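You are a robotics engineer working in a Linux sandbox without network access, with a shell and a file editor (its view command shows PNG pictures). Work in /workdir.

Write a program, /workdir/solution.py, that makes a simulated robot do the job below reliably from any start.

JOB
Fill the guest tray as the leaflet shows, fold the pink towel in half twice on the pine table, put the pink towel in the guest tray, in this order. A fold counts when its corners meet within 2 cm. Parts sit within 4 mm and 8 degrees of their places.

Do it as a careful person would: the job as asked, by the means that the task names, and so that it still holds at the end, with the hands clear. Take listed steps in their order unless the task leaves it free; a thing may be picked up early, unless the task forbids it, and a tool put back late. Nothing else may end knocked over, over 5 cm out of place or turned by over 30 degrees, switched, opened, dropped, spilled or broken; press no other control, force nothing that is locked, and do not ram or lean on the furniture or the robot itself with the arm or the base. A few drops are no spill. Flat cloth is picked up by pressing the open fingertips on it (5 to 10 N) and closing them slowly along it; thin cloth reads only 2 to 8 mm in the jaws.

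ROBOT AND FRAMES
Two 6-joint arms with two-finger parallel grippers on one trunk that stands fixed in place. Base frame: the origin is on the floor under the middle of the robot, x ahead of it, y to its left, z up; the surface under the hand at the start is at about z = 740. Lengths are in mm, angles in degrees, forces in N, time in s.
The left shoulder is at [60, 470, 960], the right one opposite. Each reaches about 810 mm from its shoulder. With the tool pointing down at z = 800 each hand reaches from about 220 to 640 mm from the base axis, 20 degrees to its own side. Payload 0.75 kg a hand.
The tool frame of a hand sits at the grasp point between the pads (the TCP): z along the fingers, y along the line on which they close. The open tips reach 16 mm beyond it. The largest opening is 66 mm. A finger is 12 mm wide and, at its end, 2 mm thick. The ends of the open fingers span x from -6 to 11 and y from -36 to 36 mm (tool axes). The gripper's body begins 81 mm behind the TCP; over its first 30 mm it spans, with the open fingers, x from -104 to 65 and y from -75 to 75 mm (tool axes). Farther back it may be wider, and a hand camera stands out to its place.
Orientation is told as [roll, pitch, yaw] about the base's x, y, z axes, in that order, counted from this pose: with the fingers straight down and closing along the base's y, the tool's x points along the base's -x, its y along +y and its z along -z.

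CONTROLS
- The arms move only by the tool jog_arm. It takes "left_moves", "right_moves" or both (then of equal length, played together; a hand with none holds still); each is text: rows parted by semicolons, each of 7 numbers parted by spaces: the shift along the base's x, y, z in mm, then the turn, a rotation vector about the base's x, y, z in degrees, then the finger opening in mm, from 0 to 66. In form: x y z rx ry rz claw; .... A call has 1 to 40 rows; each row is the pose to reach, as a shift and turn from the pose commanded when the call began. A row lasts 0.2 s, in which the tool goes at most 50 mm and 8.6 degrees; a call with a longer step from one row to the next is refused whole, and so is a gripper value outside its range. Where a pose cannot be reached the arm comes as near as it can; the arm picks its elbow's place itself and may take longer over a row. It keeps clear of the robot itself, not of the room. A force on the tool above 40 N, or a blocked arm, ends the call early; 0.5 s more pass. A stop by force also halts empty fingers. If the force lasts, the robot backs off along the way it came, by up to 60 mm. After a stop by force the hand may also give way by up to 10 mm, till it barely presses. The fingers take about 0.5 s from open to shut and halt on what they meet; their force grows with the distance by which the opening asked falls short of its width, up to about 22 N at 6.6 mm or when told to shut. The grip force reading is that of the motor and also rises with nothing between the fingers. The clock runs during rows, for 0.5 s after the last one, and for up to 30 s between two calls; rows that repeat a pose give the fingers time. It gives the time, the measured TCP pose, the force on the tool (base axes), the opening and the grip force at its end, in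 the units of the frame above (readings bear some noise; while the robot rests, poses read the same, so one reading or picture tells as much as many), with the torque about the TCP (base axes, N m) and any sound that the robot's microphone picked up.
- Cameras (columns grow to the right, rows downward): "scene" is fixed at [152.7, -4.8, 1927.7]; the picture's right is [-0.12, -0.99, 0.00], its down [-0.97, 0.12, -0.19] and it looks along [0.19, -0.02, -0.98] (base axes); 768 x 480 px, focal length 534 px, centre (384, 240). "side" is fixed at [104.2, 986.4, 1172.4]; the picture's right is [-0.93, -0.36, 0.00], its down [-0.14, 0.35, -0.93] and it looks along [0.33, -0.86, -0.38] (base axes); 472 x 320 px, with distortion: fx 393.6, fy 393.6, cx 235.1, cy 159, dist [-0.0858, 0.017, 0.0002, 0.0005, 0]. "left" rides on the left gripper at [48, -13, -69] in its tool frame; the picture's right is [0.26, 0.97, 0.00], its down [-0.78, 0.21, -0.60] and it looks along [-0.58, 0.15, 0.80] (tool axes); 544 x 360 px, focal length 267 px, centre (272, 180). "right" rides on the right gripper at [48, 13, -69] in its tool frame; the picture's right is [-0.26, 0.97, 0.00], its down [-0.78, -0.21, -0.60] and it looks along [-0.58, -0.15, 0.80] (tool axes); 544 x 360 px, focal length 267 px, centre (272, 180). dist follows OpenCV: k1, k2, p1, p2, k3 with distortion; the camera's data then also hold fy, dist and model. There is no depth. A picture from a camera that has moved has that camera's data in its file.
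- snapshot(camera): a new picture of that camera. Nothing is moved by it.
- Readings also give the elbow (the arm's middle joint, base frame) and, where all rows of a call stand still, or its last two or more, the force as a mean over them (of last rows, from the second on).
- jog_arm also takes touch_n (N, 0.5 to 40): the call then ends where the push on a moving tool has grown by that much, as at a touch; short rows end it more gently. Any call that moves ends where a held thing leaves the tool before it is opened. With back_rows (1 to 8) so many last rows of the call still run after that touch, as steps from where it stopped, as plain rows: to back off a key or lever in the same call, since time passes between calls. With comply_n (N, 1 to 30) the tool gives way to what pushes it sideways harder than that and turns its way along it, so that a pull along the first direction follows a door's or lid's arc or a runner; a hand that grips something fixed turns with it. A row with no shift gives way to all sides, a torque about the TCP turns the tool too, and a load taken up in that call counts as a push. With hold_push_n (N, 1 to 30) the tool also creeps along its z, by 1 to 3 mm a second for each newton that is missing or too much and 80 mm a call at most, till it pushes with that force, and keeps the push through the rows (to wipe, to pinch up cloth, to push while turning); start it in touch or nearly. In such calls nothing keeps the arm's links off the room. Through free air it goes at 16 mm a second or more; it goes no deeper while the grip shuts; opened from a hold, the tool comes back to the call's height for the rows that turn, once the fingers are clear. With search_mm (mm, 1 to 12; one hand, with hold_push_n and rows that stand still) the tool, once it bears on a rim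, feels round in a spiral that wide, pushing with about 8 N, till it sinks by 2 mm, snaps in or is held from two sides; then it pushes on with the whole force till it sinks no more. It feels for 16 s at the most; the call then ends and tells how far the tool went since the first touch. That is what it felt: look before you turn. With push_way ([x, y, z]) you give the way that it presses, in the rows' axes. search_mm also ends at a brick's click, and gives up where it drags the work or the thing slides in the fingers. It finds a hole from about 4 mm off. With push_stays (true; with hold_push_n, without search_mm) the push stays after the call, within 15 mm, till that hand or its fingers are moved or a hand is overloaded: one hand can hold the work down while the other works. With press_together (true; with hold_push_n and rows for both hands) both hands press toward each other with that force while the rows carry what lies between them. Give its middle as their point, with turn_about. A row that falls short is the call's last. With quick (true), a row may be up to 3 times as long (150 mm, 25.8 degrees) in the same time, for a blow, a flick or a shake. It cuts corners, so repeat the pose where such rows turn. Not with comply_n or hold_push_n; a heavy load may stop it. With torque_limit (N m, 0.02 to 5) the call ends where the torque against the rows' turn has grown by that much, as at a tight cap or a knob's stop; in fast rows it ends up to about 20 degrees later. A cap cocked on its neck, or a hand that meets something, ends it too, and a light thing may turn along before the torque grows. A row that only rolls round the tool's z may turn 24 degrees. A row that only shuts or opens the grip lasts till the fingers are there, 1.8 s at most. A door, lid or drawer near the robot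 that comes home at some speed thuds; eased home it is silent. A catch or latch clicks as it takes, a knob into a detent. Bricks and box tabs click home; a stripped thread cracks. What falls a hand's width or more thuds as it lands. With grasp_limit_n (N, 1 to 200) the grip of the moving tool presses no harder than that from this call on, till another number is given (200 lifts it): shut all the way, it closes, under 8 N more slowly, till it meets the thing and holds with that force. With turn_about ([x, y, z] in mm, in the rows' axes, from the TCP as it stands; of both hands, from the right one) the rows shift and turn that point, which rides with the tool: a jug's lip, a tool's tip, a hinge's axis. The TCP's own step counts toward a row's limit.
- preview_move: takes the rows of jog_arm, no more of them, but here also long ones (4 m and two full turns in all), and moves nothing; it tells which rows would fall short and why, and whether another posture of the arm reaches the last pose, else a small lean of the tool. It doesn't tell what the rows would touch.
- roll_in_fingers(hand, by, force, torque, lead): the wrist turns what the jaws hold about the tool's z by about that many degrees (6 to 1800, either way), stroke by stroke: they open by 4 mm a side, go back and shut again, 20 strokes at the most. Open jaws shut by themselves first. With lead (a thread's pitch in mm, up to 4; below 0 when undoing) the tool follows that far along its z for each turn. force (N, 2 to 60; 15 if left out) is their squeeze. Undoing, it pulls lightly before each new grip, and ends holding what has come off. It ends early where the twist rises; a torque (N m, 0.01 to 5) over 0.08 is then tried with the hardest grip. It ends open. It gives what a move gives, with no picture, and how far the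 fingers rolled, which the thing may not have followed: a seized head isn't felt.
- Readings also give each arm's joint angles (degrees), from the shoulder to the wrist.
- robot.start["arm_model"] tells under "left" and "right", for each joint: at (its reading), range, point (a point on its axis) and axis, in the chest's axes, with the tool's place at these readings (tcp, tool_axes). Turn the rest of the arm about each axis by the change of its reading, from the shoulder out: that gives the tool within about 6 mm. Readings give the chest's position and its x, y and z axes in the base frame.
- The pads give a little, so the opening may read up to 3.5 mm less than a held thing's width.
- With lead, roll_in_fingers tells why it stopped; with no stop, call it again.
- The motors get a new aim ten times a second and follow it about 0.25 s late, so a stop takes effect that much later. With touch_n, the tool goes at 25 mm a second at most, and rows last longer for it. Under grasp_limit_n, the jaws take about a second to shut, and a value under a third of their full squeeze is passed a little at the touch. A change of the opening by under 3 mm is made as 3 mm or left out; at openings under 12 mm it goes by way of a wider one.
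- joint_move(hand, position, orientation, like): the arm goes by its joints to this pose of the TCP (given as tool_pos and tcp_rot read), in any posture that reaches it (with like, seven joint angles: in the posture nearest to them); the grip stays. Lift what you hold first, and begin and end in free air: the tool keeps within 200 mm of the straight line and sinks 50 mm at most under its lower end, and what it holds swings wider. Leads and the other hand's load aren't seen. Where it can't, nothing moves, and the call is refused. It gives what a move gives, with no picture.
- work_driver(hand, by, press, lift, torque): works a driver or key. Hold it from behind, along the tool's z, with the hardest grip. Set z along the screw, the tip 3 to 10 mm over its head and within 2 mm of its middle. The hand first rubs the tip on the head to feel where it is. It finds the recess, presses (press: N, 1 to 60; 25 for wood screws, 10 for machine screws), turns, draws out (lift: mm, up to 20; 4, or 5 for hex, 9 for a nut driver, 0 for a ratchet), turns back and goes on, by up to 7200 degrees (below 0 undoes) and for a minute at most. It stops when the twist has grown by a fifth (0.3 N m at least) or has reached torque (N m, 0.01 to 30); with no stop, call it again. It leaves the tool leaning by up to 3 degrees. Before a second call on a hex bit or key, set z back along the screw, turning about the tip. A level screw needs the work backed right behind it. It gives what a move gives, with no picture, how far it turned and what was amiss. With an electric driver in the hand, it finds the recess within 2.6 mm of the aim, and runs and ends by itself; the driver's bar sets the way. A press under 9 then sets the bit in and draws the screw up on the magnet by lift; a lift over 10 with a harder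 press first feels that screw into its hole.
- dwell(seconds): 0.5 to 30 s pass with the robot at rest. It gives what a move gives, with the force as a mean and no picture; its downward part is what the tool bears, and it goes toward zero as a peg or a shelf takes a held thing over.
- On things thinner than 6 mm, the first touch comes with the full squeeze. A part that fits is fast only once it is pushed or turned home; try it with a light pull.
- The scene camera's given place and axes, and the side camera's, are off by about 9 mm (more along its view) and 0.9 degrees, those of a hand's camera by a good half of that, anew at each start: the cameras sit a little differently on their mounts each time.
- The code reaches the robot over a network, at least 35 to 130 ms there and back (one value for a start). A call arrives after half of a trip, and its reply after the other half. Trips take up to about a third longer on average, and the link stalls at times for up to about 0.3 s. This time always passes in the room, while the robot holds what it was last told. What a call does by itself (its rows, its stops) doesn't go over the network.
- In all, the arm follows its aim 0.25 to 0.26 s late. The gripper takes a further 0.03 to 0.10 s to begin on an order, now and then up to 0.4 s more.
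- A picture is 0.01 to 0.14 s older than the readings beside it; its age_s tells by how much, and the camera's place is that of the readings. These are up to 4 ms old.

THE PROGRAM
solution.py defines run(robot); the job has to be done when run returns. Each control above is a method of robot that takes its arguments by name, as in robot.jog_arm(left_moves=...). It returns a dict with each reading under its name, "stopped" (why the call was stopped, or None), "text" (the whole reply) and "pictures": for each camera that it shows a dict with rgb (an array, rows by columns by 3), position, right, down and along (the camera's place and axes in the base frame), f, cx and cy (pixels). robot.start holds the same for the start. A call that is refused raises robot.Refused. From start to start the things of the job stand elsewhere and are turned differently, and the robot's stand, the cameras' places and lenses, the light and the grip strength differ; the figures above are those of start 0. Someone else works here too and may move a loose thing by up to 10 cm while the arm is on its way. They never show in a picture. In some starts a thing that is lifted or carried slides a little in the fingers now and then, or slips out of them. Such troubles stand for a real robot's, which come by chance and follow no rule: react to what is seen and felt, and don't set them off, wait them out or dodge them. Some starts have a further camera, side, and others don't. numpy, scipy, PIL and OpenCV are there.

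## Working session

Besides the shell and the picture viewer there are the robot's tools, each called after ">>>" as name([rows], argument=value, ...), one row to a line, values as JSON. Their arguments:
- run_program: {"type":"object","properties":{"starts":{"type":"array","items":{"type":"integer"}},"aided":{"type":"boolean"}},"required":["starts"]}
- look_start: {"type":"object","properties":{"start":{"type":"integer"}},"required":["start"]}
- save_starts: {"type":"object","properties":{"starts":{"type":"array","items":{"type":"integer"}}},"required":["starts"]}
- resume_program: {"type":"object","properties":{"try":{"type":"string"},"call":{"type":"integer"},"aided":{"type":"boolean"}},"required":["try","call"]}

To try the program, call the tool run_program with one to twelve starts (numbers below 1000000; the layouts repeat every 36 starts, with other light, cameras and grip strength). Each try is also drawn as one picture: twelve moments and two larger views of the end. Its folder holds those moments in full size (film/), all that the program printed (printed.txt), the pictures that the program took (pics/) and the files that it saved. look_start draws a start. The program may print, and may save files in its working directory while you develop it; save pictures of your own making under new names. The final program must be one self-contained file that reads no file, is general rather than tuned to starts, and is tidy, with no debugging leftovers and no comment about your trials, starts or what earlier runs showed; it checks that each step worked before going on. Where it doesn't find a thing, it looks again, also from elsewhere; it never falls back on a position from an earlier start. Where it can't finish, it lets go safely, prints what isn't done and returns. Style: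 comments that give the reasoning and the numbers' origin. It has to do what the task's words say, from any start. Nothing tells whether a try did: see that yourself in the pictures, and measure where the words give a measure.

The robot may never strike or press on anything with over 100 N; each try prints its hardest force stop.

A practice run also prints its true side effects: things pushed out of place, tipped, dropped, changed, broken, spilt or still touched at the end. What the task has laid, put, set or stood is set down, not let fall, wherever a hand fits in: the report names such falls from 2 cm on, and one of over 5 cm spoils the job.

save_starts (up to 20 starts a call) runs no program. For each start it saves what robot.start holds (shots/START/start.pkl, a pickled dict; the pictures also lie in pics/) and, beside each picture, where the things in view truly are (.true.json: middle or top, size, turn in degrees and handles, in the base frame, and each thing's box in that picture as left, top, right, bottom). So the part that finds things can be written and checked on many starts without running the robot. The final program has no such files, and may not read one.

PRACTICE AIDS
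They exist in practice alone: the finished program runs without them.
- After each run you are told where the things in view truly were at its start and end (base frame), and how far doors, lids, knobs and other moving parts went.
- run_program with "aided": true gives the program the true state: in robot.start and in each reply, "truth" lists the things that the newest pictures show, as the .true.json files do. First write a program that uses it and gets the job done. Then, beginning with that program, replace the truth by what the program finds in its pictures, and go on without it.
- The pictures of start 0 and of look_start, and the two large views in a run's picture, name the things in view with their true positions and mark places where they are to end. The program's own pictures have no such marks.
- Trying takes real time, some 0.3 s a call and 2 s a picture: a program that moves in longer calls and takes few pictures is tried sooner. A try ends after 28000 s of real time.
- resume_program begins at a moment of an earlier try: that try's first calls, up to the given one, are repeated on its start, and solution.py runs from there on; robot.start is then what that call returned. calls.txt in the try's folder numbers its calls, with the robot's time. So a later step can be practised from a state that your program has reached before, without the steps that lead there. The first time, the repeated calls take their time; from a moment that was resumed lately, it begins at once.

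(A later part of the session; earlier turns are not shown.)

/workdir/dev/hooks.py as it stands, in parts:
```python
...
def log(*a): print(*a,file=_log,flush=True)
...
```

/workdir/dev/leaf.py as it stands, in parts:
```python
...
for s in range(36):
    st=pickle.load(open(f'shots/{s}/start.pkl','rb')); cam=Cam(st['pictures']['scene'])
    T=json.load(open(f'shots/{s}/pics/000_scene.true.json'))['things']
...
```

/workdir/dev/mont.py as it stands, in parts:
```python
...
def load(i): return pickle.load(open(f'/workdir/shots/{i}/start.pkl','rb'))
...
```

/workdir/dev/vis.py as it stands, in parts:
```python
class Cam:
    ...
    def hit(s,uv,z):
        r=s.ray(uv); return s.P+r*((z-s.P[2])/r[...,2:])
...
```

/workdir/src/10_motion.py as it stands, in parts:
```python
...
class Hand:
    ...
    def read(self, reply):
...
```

View /workdir/view/leaf0.png

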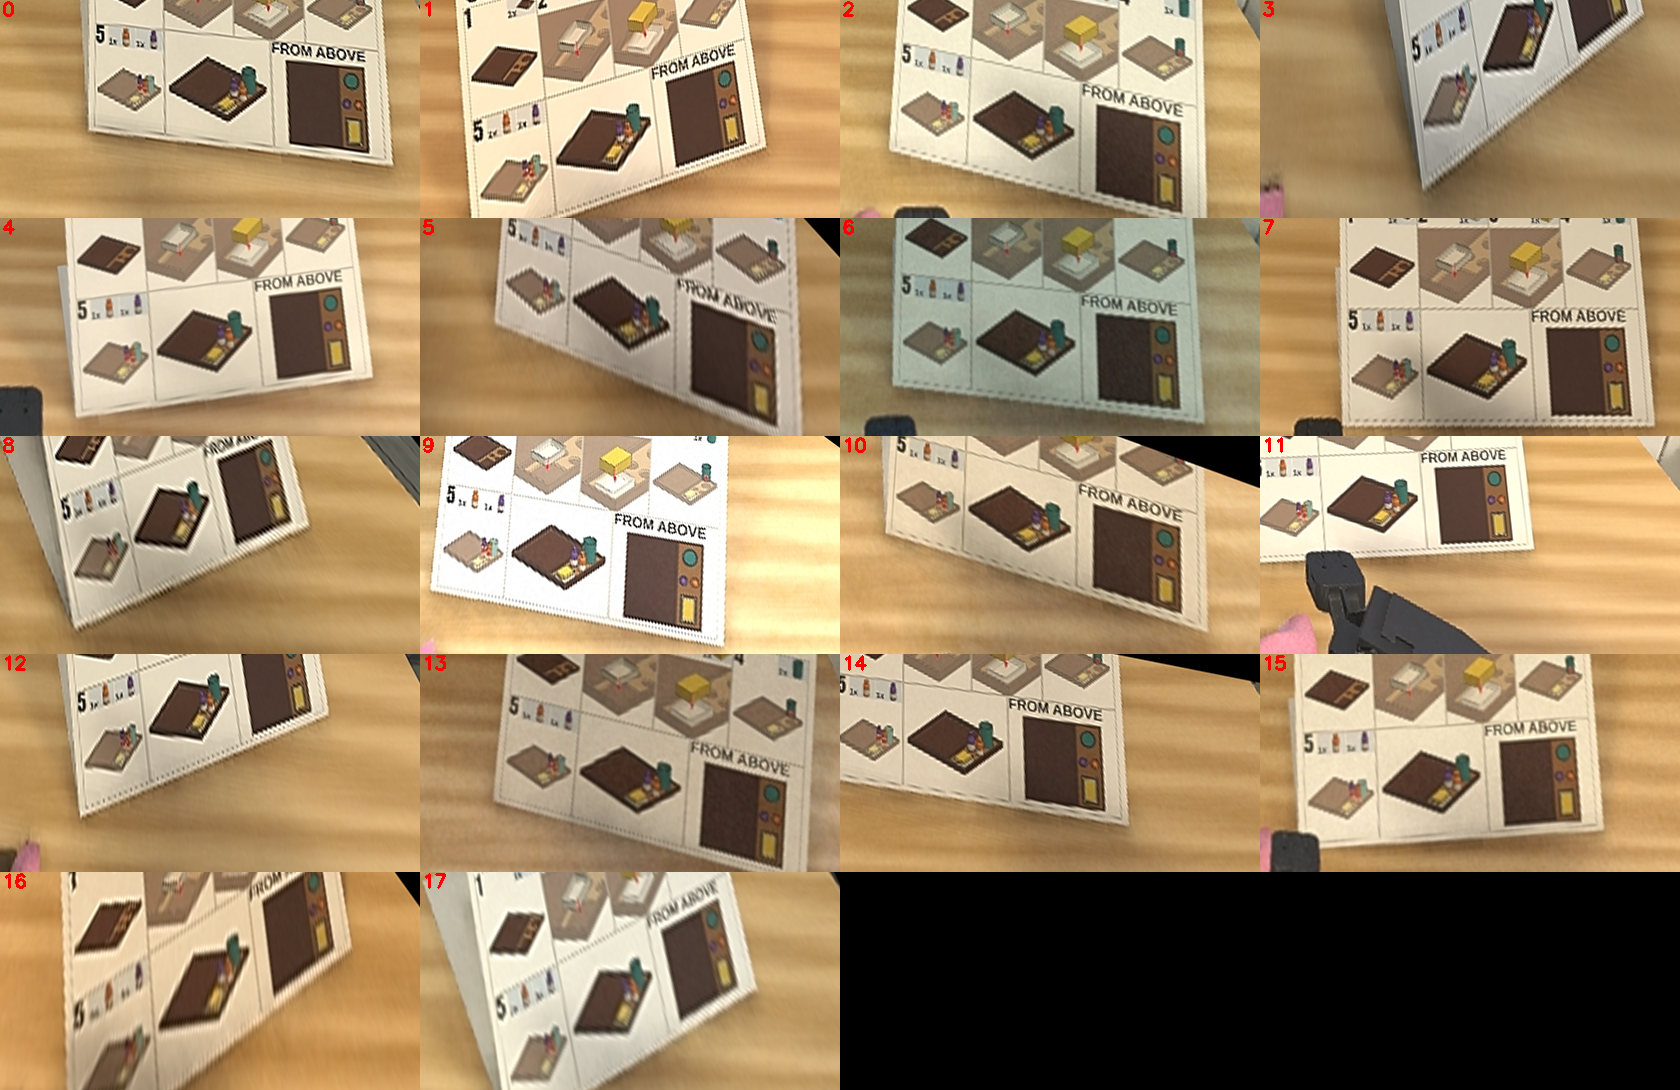

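View /workdir/view/leaf1.png

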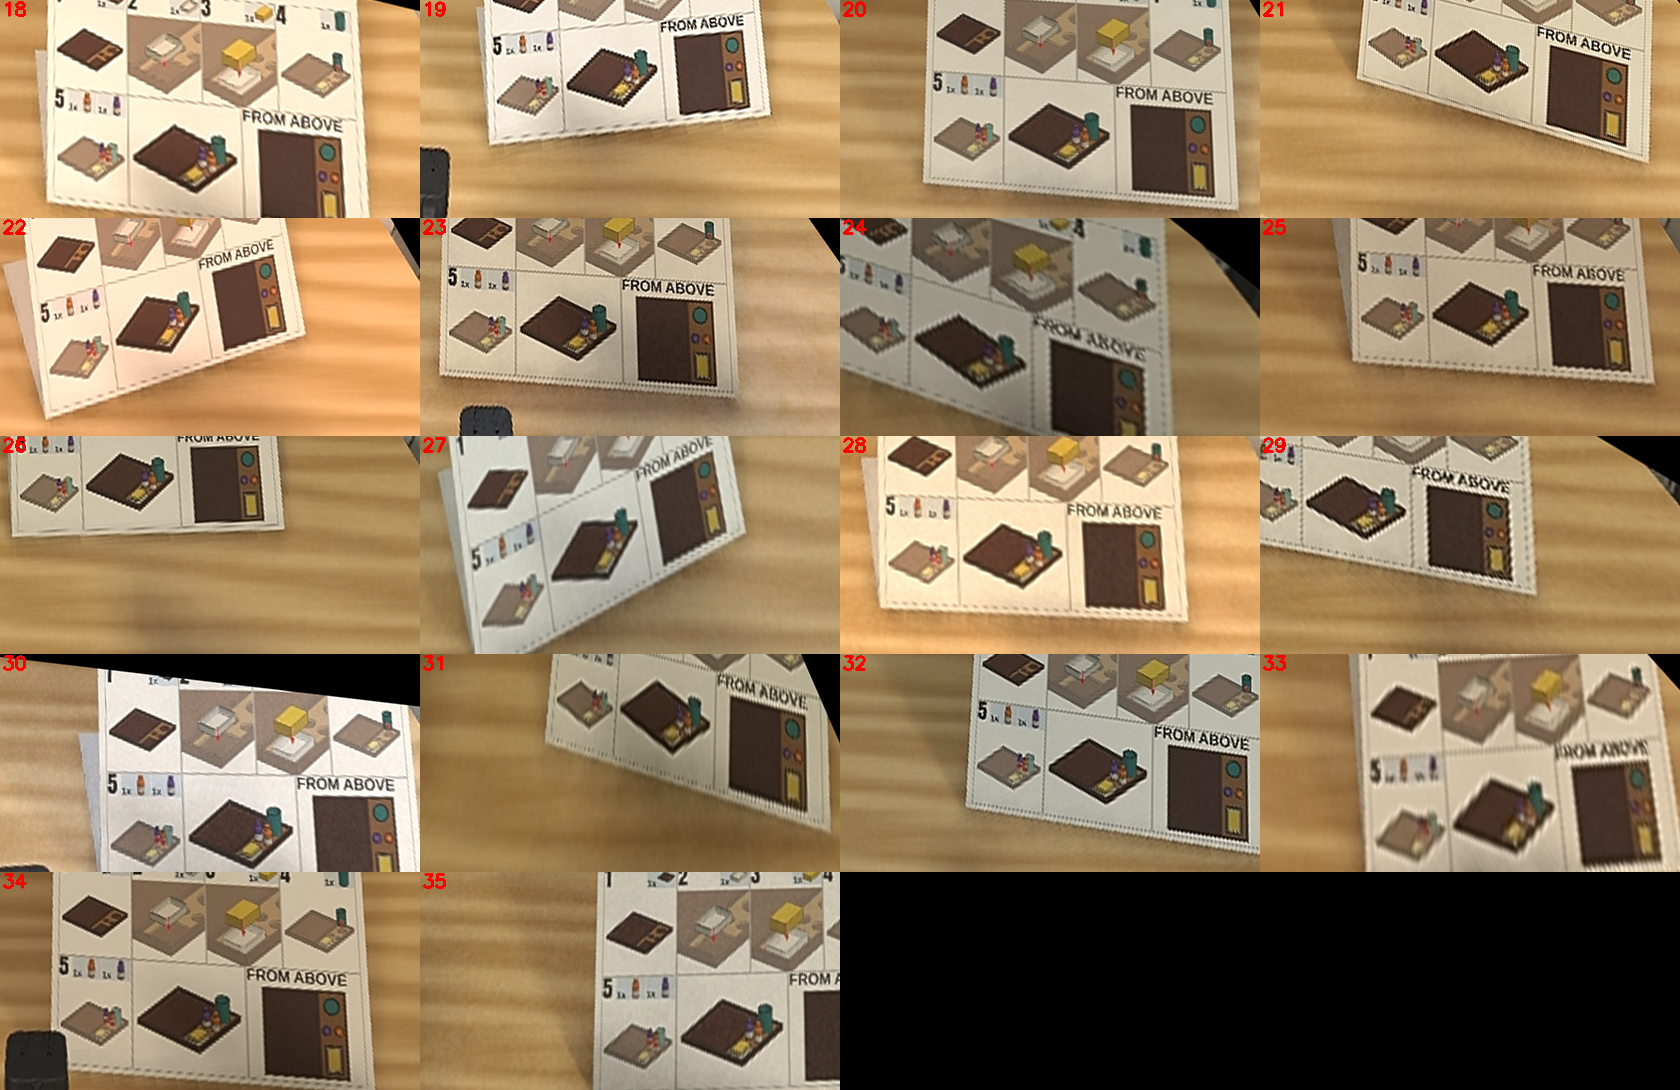

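```bash
cd /workdir && cat dev/tile.py && python3 dev/tile.py view/a.png 4 0.75 runs/009_start22/pics/0{06,25,28,30,33,35,38,40,43,45,48,50,52,55,57,59}_left.png; ls runs/009_start22/pics | grep png
```

```text
import sys,cv2,numpy as np,os
# tile.py out cols scale files...
out,cols,sc=sys.argv[1],int(sys.argv[2]),float(sys.argv[3])
ims=[]
for f in sys.argv[4:]:
    im=cv2.imread(f); k=sc*544/im.shape[1]; im=cv2.resize(im,None,fx=k,fy=k,interpolation=cv2.INTER_AREA if k<1 else cv2.INTER_CUBIC)
    cv2.putText(im,os.path.basename(f)[:-4],(3,14),0,0.5,(0,255,0),1); ims.append(im)
H=max(i.shape[0] for i in ims);W=max(i.shape[1] for i in ims)
rows=(len(ims)+cols-1)//cols; M=np.zeros((rows*H,cols*W,3),np.uint8)
for k,i in enumerate(ims): M[k//cols*H:k//cols*H+i.shape[0],k%cols*W:k%cols*W+i.shape[1]]=i
cv2.imwrite(out,M)
000_left.png
000_right.png
000_scene.png
000_side.png
003_scene.png
006_left.png
007_right.png
010_left.png
011_right.png
013_left.png
014_right.png
016_left.png
017_right.png
019_left.png
020_right.png
026_left.png
028_left.png
031_left.png
033_left.png
036_left.png
038_left.png
041_left.png
043_left.png
045_left.png
048_left.png
050_left.png
053_left.png
055_left.png
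058_left.png
060_left.png
062_left.png
065_left.png
067_left.png
069_left.png
072_left.png[ WARN:0@0.028] global loadsave.cpp:275 findDecoder imread_('runs/009_start22/pics/025_left.png'): can't open/read file: check file path/integrity
Traceback (most recent call last):
  File "/workdir/dev/tile.py", line 6, in <module>
    im=cv2.imread(f); k=sc*544/im.shape[1]; im=cv2.resize(im,None,fx=k,fy=k,interpolation=cv2.INTER_AREA if k<1 else cv2.INTER_CUBIC)
                               ^^^^^^^^
AttributeError: 'NoneType' object has no attribute 'shape'
```

View /workdir/view/a.png

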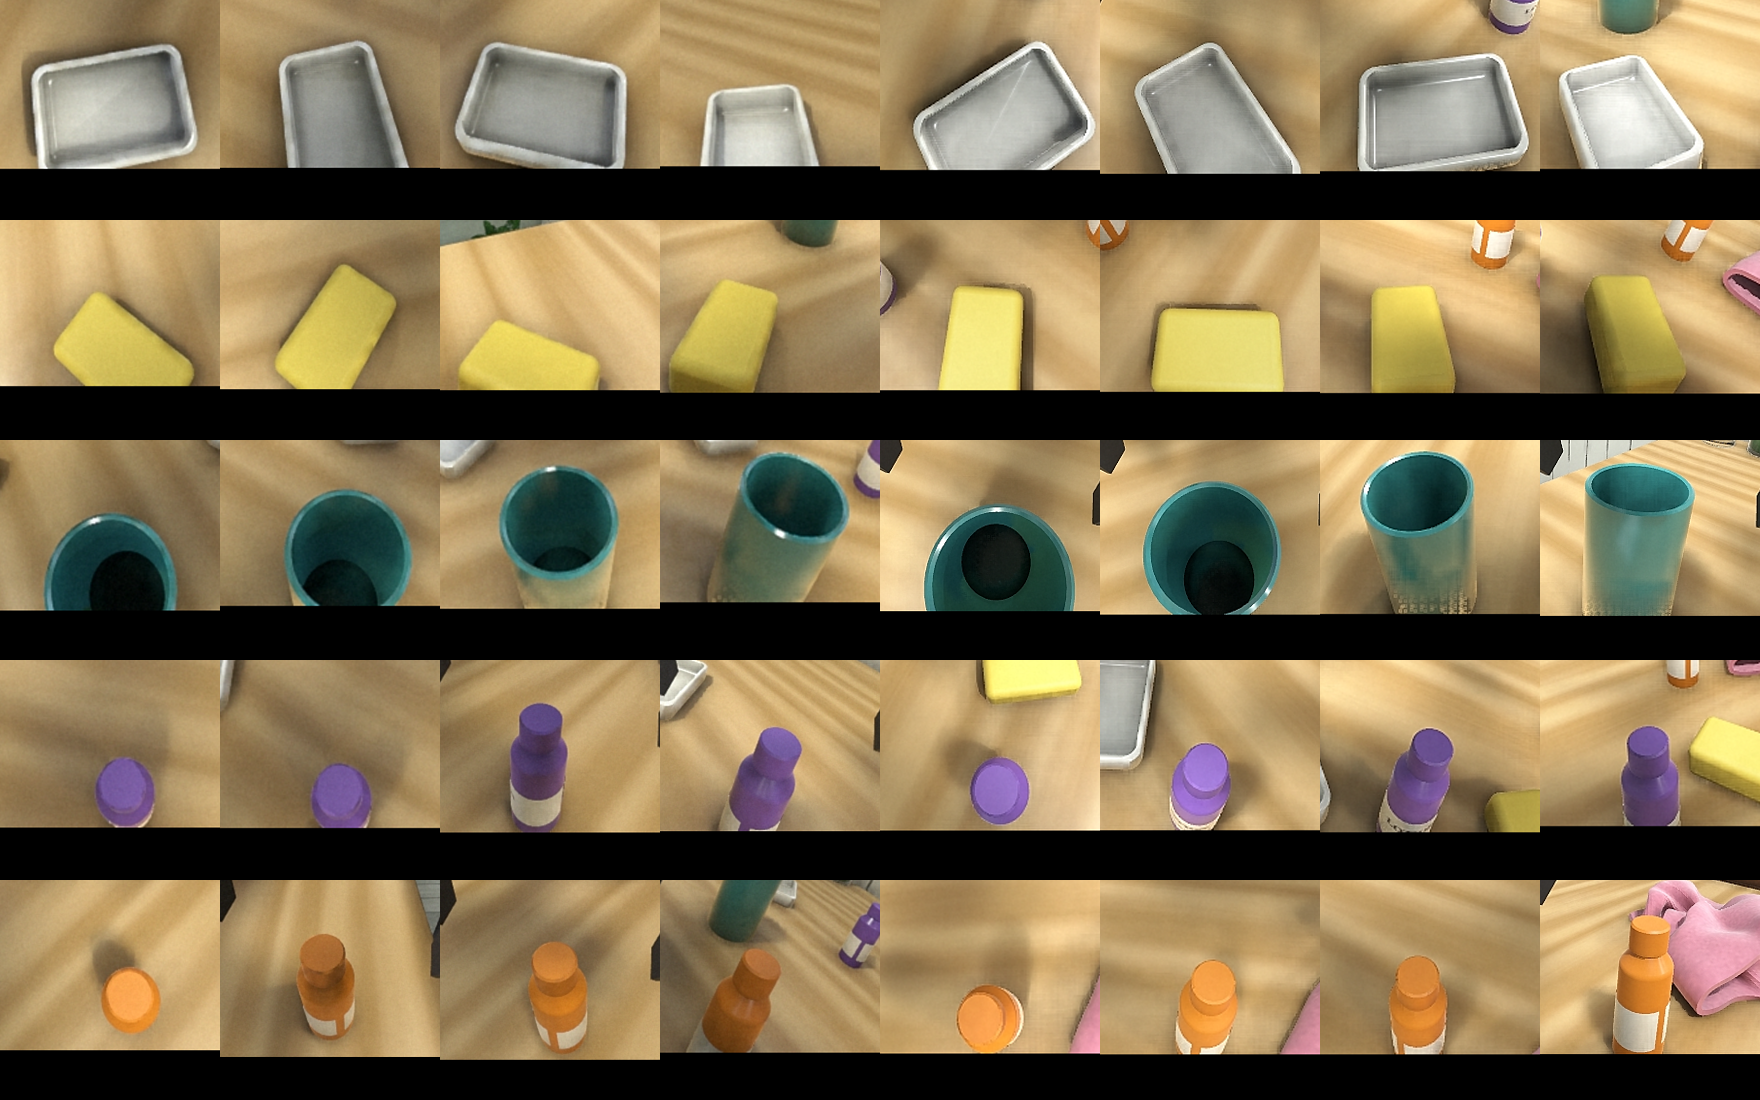

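```bash
cd /workdir && python3 dev/tile.py view/a.png 3 1 runs/009_start22/pics/0{06,13,19,26,45,58}_left.png runs/009_start22/pics/0{07,14,20}_right.png; python3 dev/tile.py view/b.png 2 1.41 runs/009_start{0,6,9,22,31,33}/pics/003_scene.png
```

```text
[ WARN:0@0.059] global loadsave.cpp:275 findDecoder imread_('runs/009_start9/pics/003_scene.png'): can't open/read file: check file path/integrity
Traceback (most recent call last):
  File "/workdir/dev/tile.py", line 6, in <module>
    im=cv2.imread(f); k=sc*544/im.shape[1]; im=cv2.resize(im,None,fx=k,fy=k,interpolation=cv2.INTER_AREA if k<1 else cv2.INTER_CUBIC)
                               ^^^^^^^^
AttributeError: 'NoneType' object has no attribute 'shape'
```

View /workdir/view/a.png

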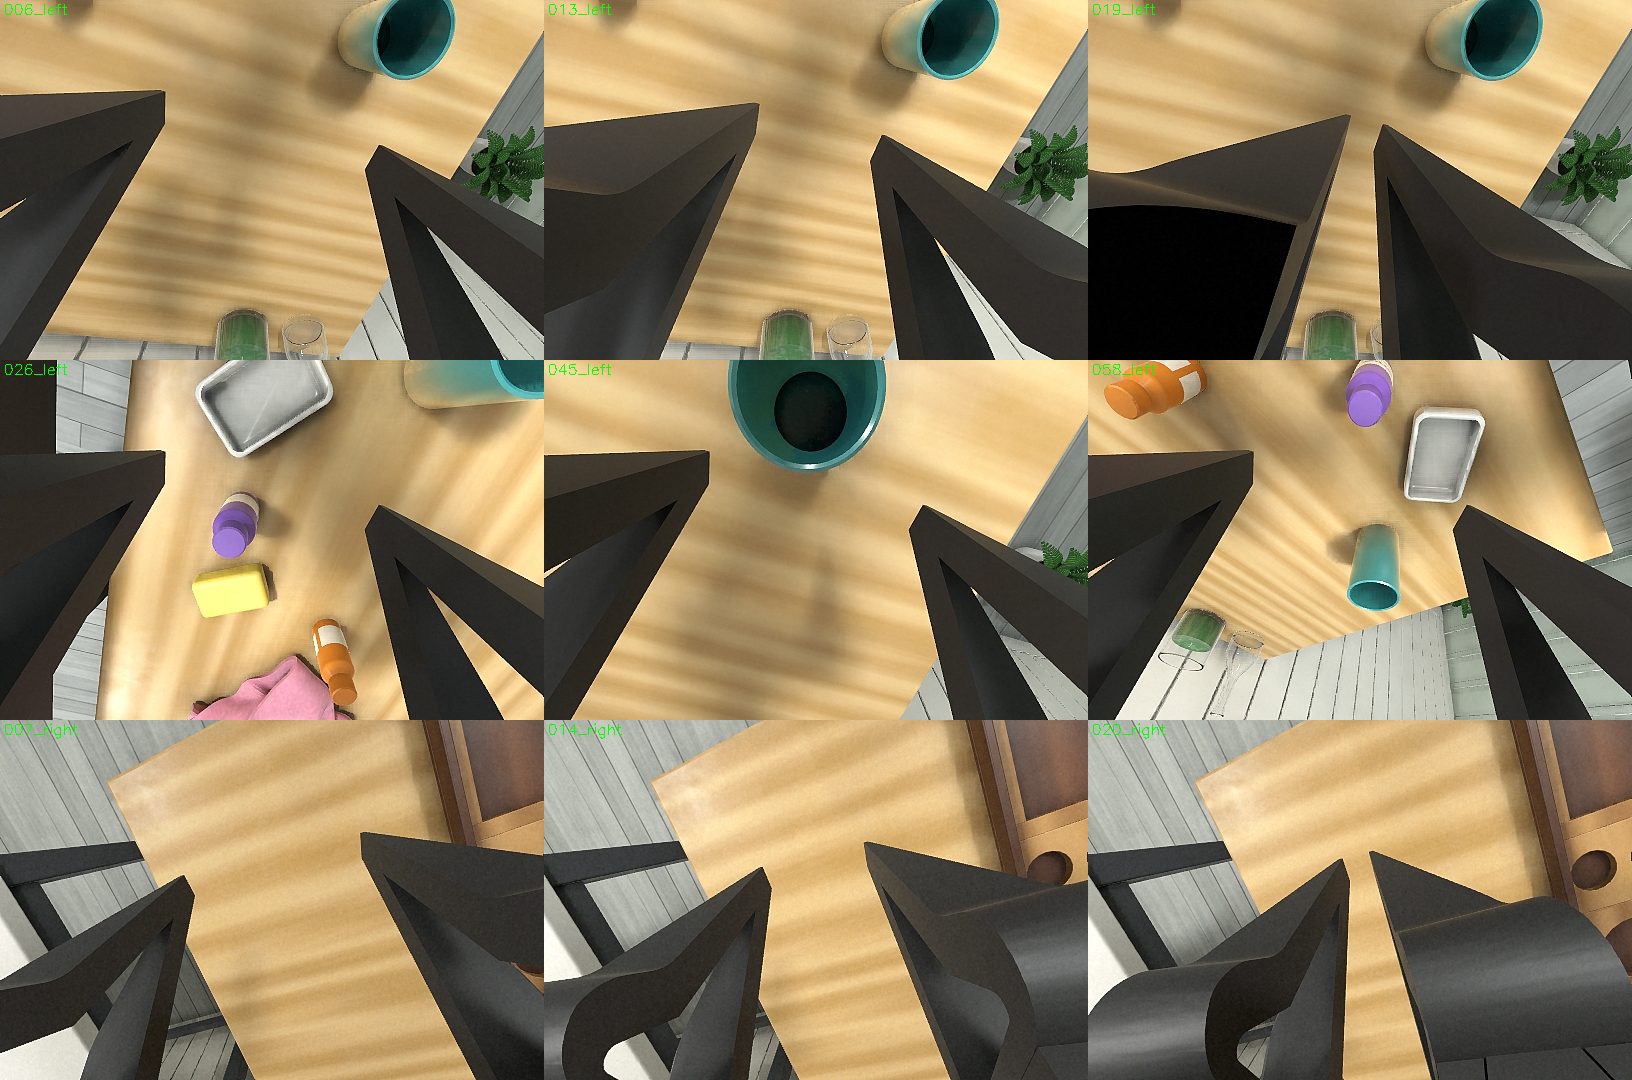

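View /workdir/view/b.png

```text
The path /workdir/view/b.png does not exist. Please provide a valid path.
```

```bash
cd /workdir && cat > dev/col.py <<'E'
import numpy as np, cv2, pickle, json
from scipy.spatial.transform import Rotation as Rot
exec(open('dev/vis.py').read())
np.set_printoptions(linewidth=200,suppress=True,precision=2)
names=['soap dish','guest soap','tumbler','guest lotion','guest shampoo']
rows=[]
for s in range(36):
    T={t['name']:t for t in json.load(open(f'shots/{s}/pics/000_scene.true.json'))['things'] if 'top' not in t}
    for n in names:
        if n in T:
            c=np.array(T[n]['centre']); d=np.hypot(c[0]-60,c[1]-470); b=np.degrees(np.arctan2(c[1]-470,c[0]-60))
            off=(T[n]['yaw']+90-b+90)%180-90
            if d>570: rows.append((n,s,round(d),c[:2],round(off)))
        else: print('missing',s,n)
for r in sorted(rows): print(r)
for s in (0,6,9,22,31,33):
    D=pickle.load(open(f'runs/009_start{s}/log.pkl','rb')); out=[]
    for d in D:
        if d['cam']!='left': continue
        im=d['pic']['rgb'].astype(float)+4; a=np.log(im[...,0]/im[...,1]); b=np.log(im[...,2]/im[...,1]); m=(im[...,1]>90)&(b<-.15)
        out.append((np.median(a[m]),np.median(b[m]),np.median(im[...,1][m])))
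    out=np.array(out); print(s,out.mean(0),out.std(0))
E
python3 dev/col.py
```

```text
('guest lotion', 2, 656, array([641., 166.]), -22)
('guest lotion', 3, 598, array([578., 171.]), -41)
('guest lotion', 8, 666, array([572.,  44.]), -37)
('guest lotion', 9, 590, array([520., 100.]), -48)
('guest lotion', 14, 645, array([695., 355.]), 61)
('guest lotion', 16, 700, array([715., 222.]), -75)
('guest lotion', 19, 696, array([680., 153.]), 0)
('guest lotion', 20, 675, array([711., 291.]), -24)
('guest lotion', 23, 603, array([658., 394.]), 7)
('guest lotion', 24, 689, array([717., 264.]), 6)
('guest lotion', 25, 589, array([537., 124.]), 25)
('guest lotion', 26, 600, array([590., 188.]), 22)
('guest lotion', 28, 710, array([739., 264.]), -16)
('guest lotion', 33, 620, array([670., 358.]), -63)
('guest shampoo', 2, 704, array([705., 189.]), 86)
('guest shampoo', 8, 657, array([663., 209.]), 39)
('guest shampoo', 10, 575, array([613., 313.]), 75)
('guest shampoo', 18, 589, array([552., 147.]), 81)
('guest shampoo', 26, 714, array([752., 296.]), -7)
('guest shampoo', 34, 591, array([598., 225.]), 38)
('guest soap', 1, 578, array([630., 375.]), 28)
('guest soap', 5, 578, array([623., 337.]), 30)
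('guest soap', 8, 576, array([486.,  82.]), 49)
('guest soap', 18, 587, array([626., 316.]), 47)
('guest soap', 25, 589, array([602., 240.]), -43)
('guest soap', 29, 629, array([653., 260.]), -3)
('guest soap', 33, 639, array([668., 273.]), 38)
('soap dish', 3, 605, array([626., 257.]), -80)
('soap dish', 5, 638, array([629., 181.]), -57)
('soap dish', 6, 665, array([654., 171.]), -18)
('soap dish', 19, 704, array([745., 307.]), -51)
('soap dish', 31, 577, array([572., 203.]), 34)
('tumbler', 1, 654, array([612., 119.]), 72)
('tumbler', 4, 625, array([638., 233.]), 61)
('tumbler', 6, 644, array([703., 428.]), -81)
('tumbler', 7, 580, array([638., 513.]), -5)
('tumbler', 9, 599, array([580., 172.]), -6)
('tumbler', 10, 591, array([651., 465.]), -82)
('tumbler', 13, 655, array([597.,  95.]), -3)
('tumbler', 18, 699, array([659., 110.]), 19)
('tumbler', 29, 576, array([552., 171.]), 84)
('tumbler', 32, 707, array([750., 314.]), -56)
('tumbler', 34, 675, array([701., 259.]), -75)
0 [  0.17  -0.38 156.96] [ 0.01  0.01 11.99]
6 [  0.15  -0.33 142.71] [0.01 0.02 5.47]
9 [  0.21  -0.34 167.12] [0.   0.01 7.04]
22 [  0.17  -0.36 182.76] [0.   0.01 8.9 ]
31 [  0.23  -0.5  195.71] [0.05 0.04 8.61]
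33 [  0.25  -0.45 142.29] [0.01 0.02 5.18]
```

```bash
cd /workdir && cat > dev/mv.py <<'E'
import numpy as np, pickle,sys
for s in (0,6,9,22,31,33):
    D=pickle.load(open(f'runs/009_start{s}/log.pkl','rb')); last={}
    for k,d in enumerate(D):
        for t in d['truth']:
            if 'centre' in t:
                v=np.r_[t['centre'],t.get('yaw',0)]
                if t['name'] in last and np.abs(v-last[t['name']]).max()>1.5: print(s,k,d['tag'],t['name'],last[t['name']],v)
                last[t['name']]=v
E
python3 dev/mv.py
```

```text
(no output)
```

```bash
cd /workdir && cat > dev/col2.py <<'E'
import numpy as np, cv2, pickle, json
from scipy.spatial.transform import Rotation as Rot
exec(open('dev/vis.py').read())
np.set_printoptions(linewidth=200,suppress=True,precision=2)
# scatter of chroma relative to wood, per picture
def ab(rgb):
    im=cv2.GaussianBlur(rgb.astype(np.float32),(0,0),.7)+8; return np.log(im[...,0]/im[...,1]),np.log(im[...,2]/im[...,1]),im.mean(2)
tiles=[]
def scatter(rgb,m,tag):
    a,b,l=ab(rgb); w=m&(l>np.median(l[m])*.8); a0,b0=np.median(a[w]),np.median(b[w])
    S=np.full((300,300,3),255,np.uint8); i=np.clip(((b0-b)[m]*100+170).astype(int),0,299); j=np.clip(((a-a0)[m]*100+170).astype(int),0,299)
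    for k in range(-15,16,5): S[np.clip(170+k*10,0,299),:]=220; S[:,np.clip(170+k*10,0,299)]=220
    S[i,j]=rgb[m]; cv2.putText(S,'%s %.2f %.2f %d'%(tag,a0,b0,np.median(l[w])),(2,12),0,.45,(0,0,0),1); return S
for s in range(0,24):
    st=pickle.load(open(f'shots/{s}/start.pkl','rb')); cam=Cam(st['pictures']['scene'])
    T=json.load(open(f'shots/{s}/pics/000_scene.true.json'))['things']; t=[t for t in T if t['name']=='pine table'][0]['top']
    uv=np.stack(np.meshgrid(np.arange(768),np.arange(480)),-1); X=cam.hit(uv,740); m=(abs(X[...,0]-t[0])<330)&(abs(X[...,1]-t[1])<670)&(X[...,0]<800)
    tiles.append(scatter(cam.rgb,m,str(s)))
cv2.imwrite('view/a.png',np.vstack([np.hstack(tiles[i*6:i*6+6]) for i in range(4)])[...,::-1])
E
python3 dev/col2.py
```

```text
(no output)
```

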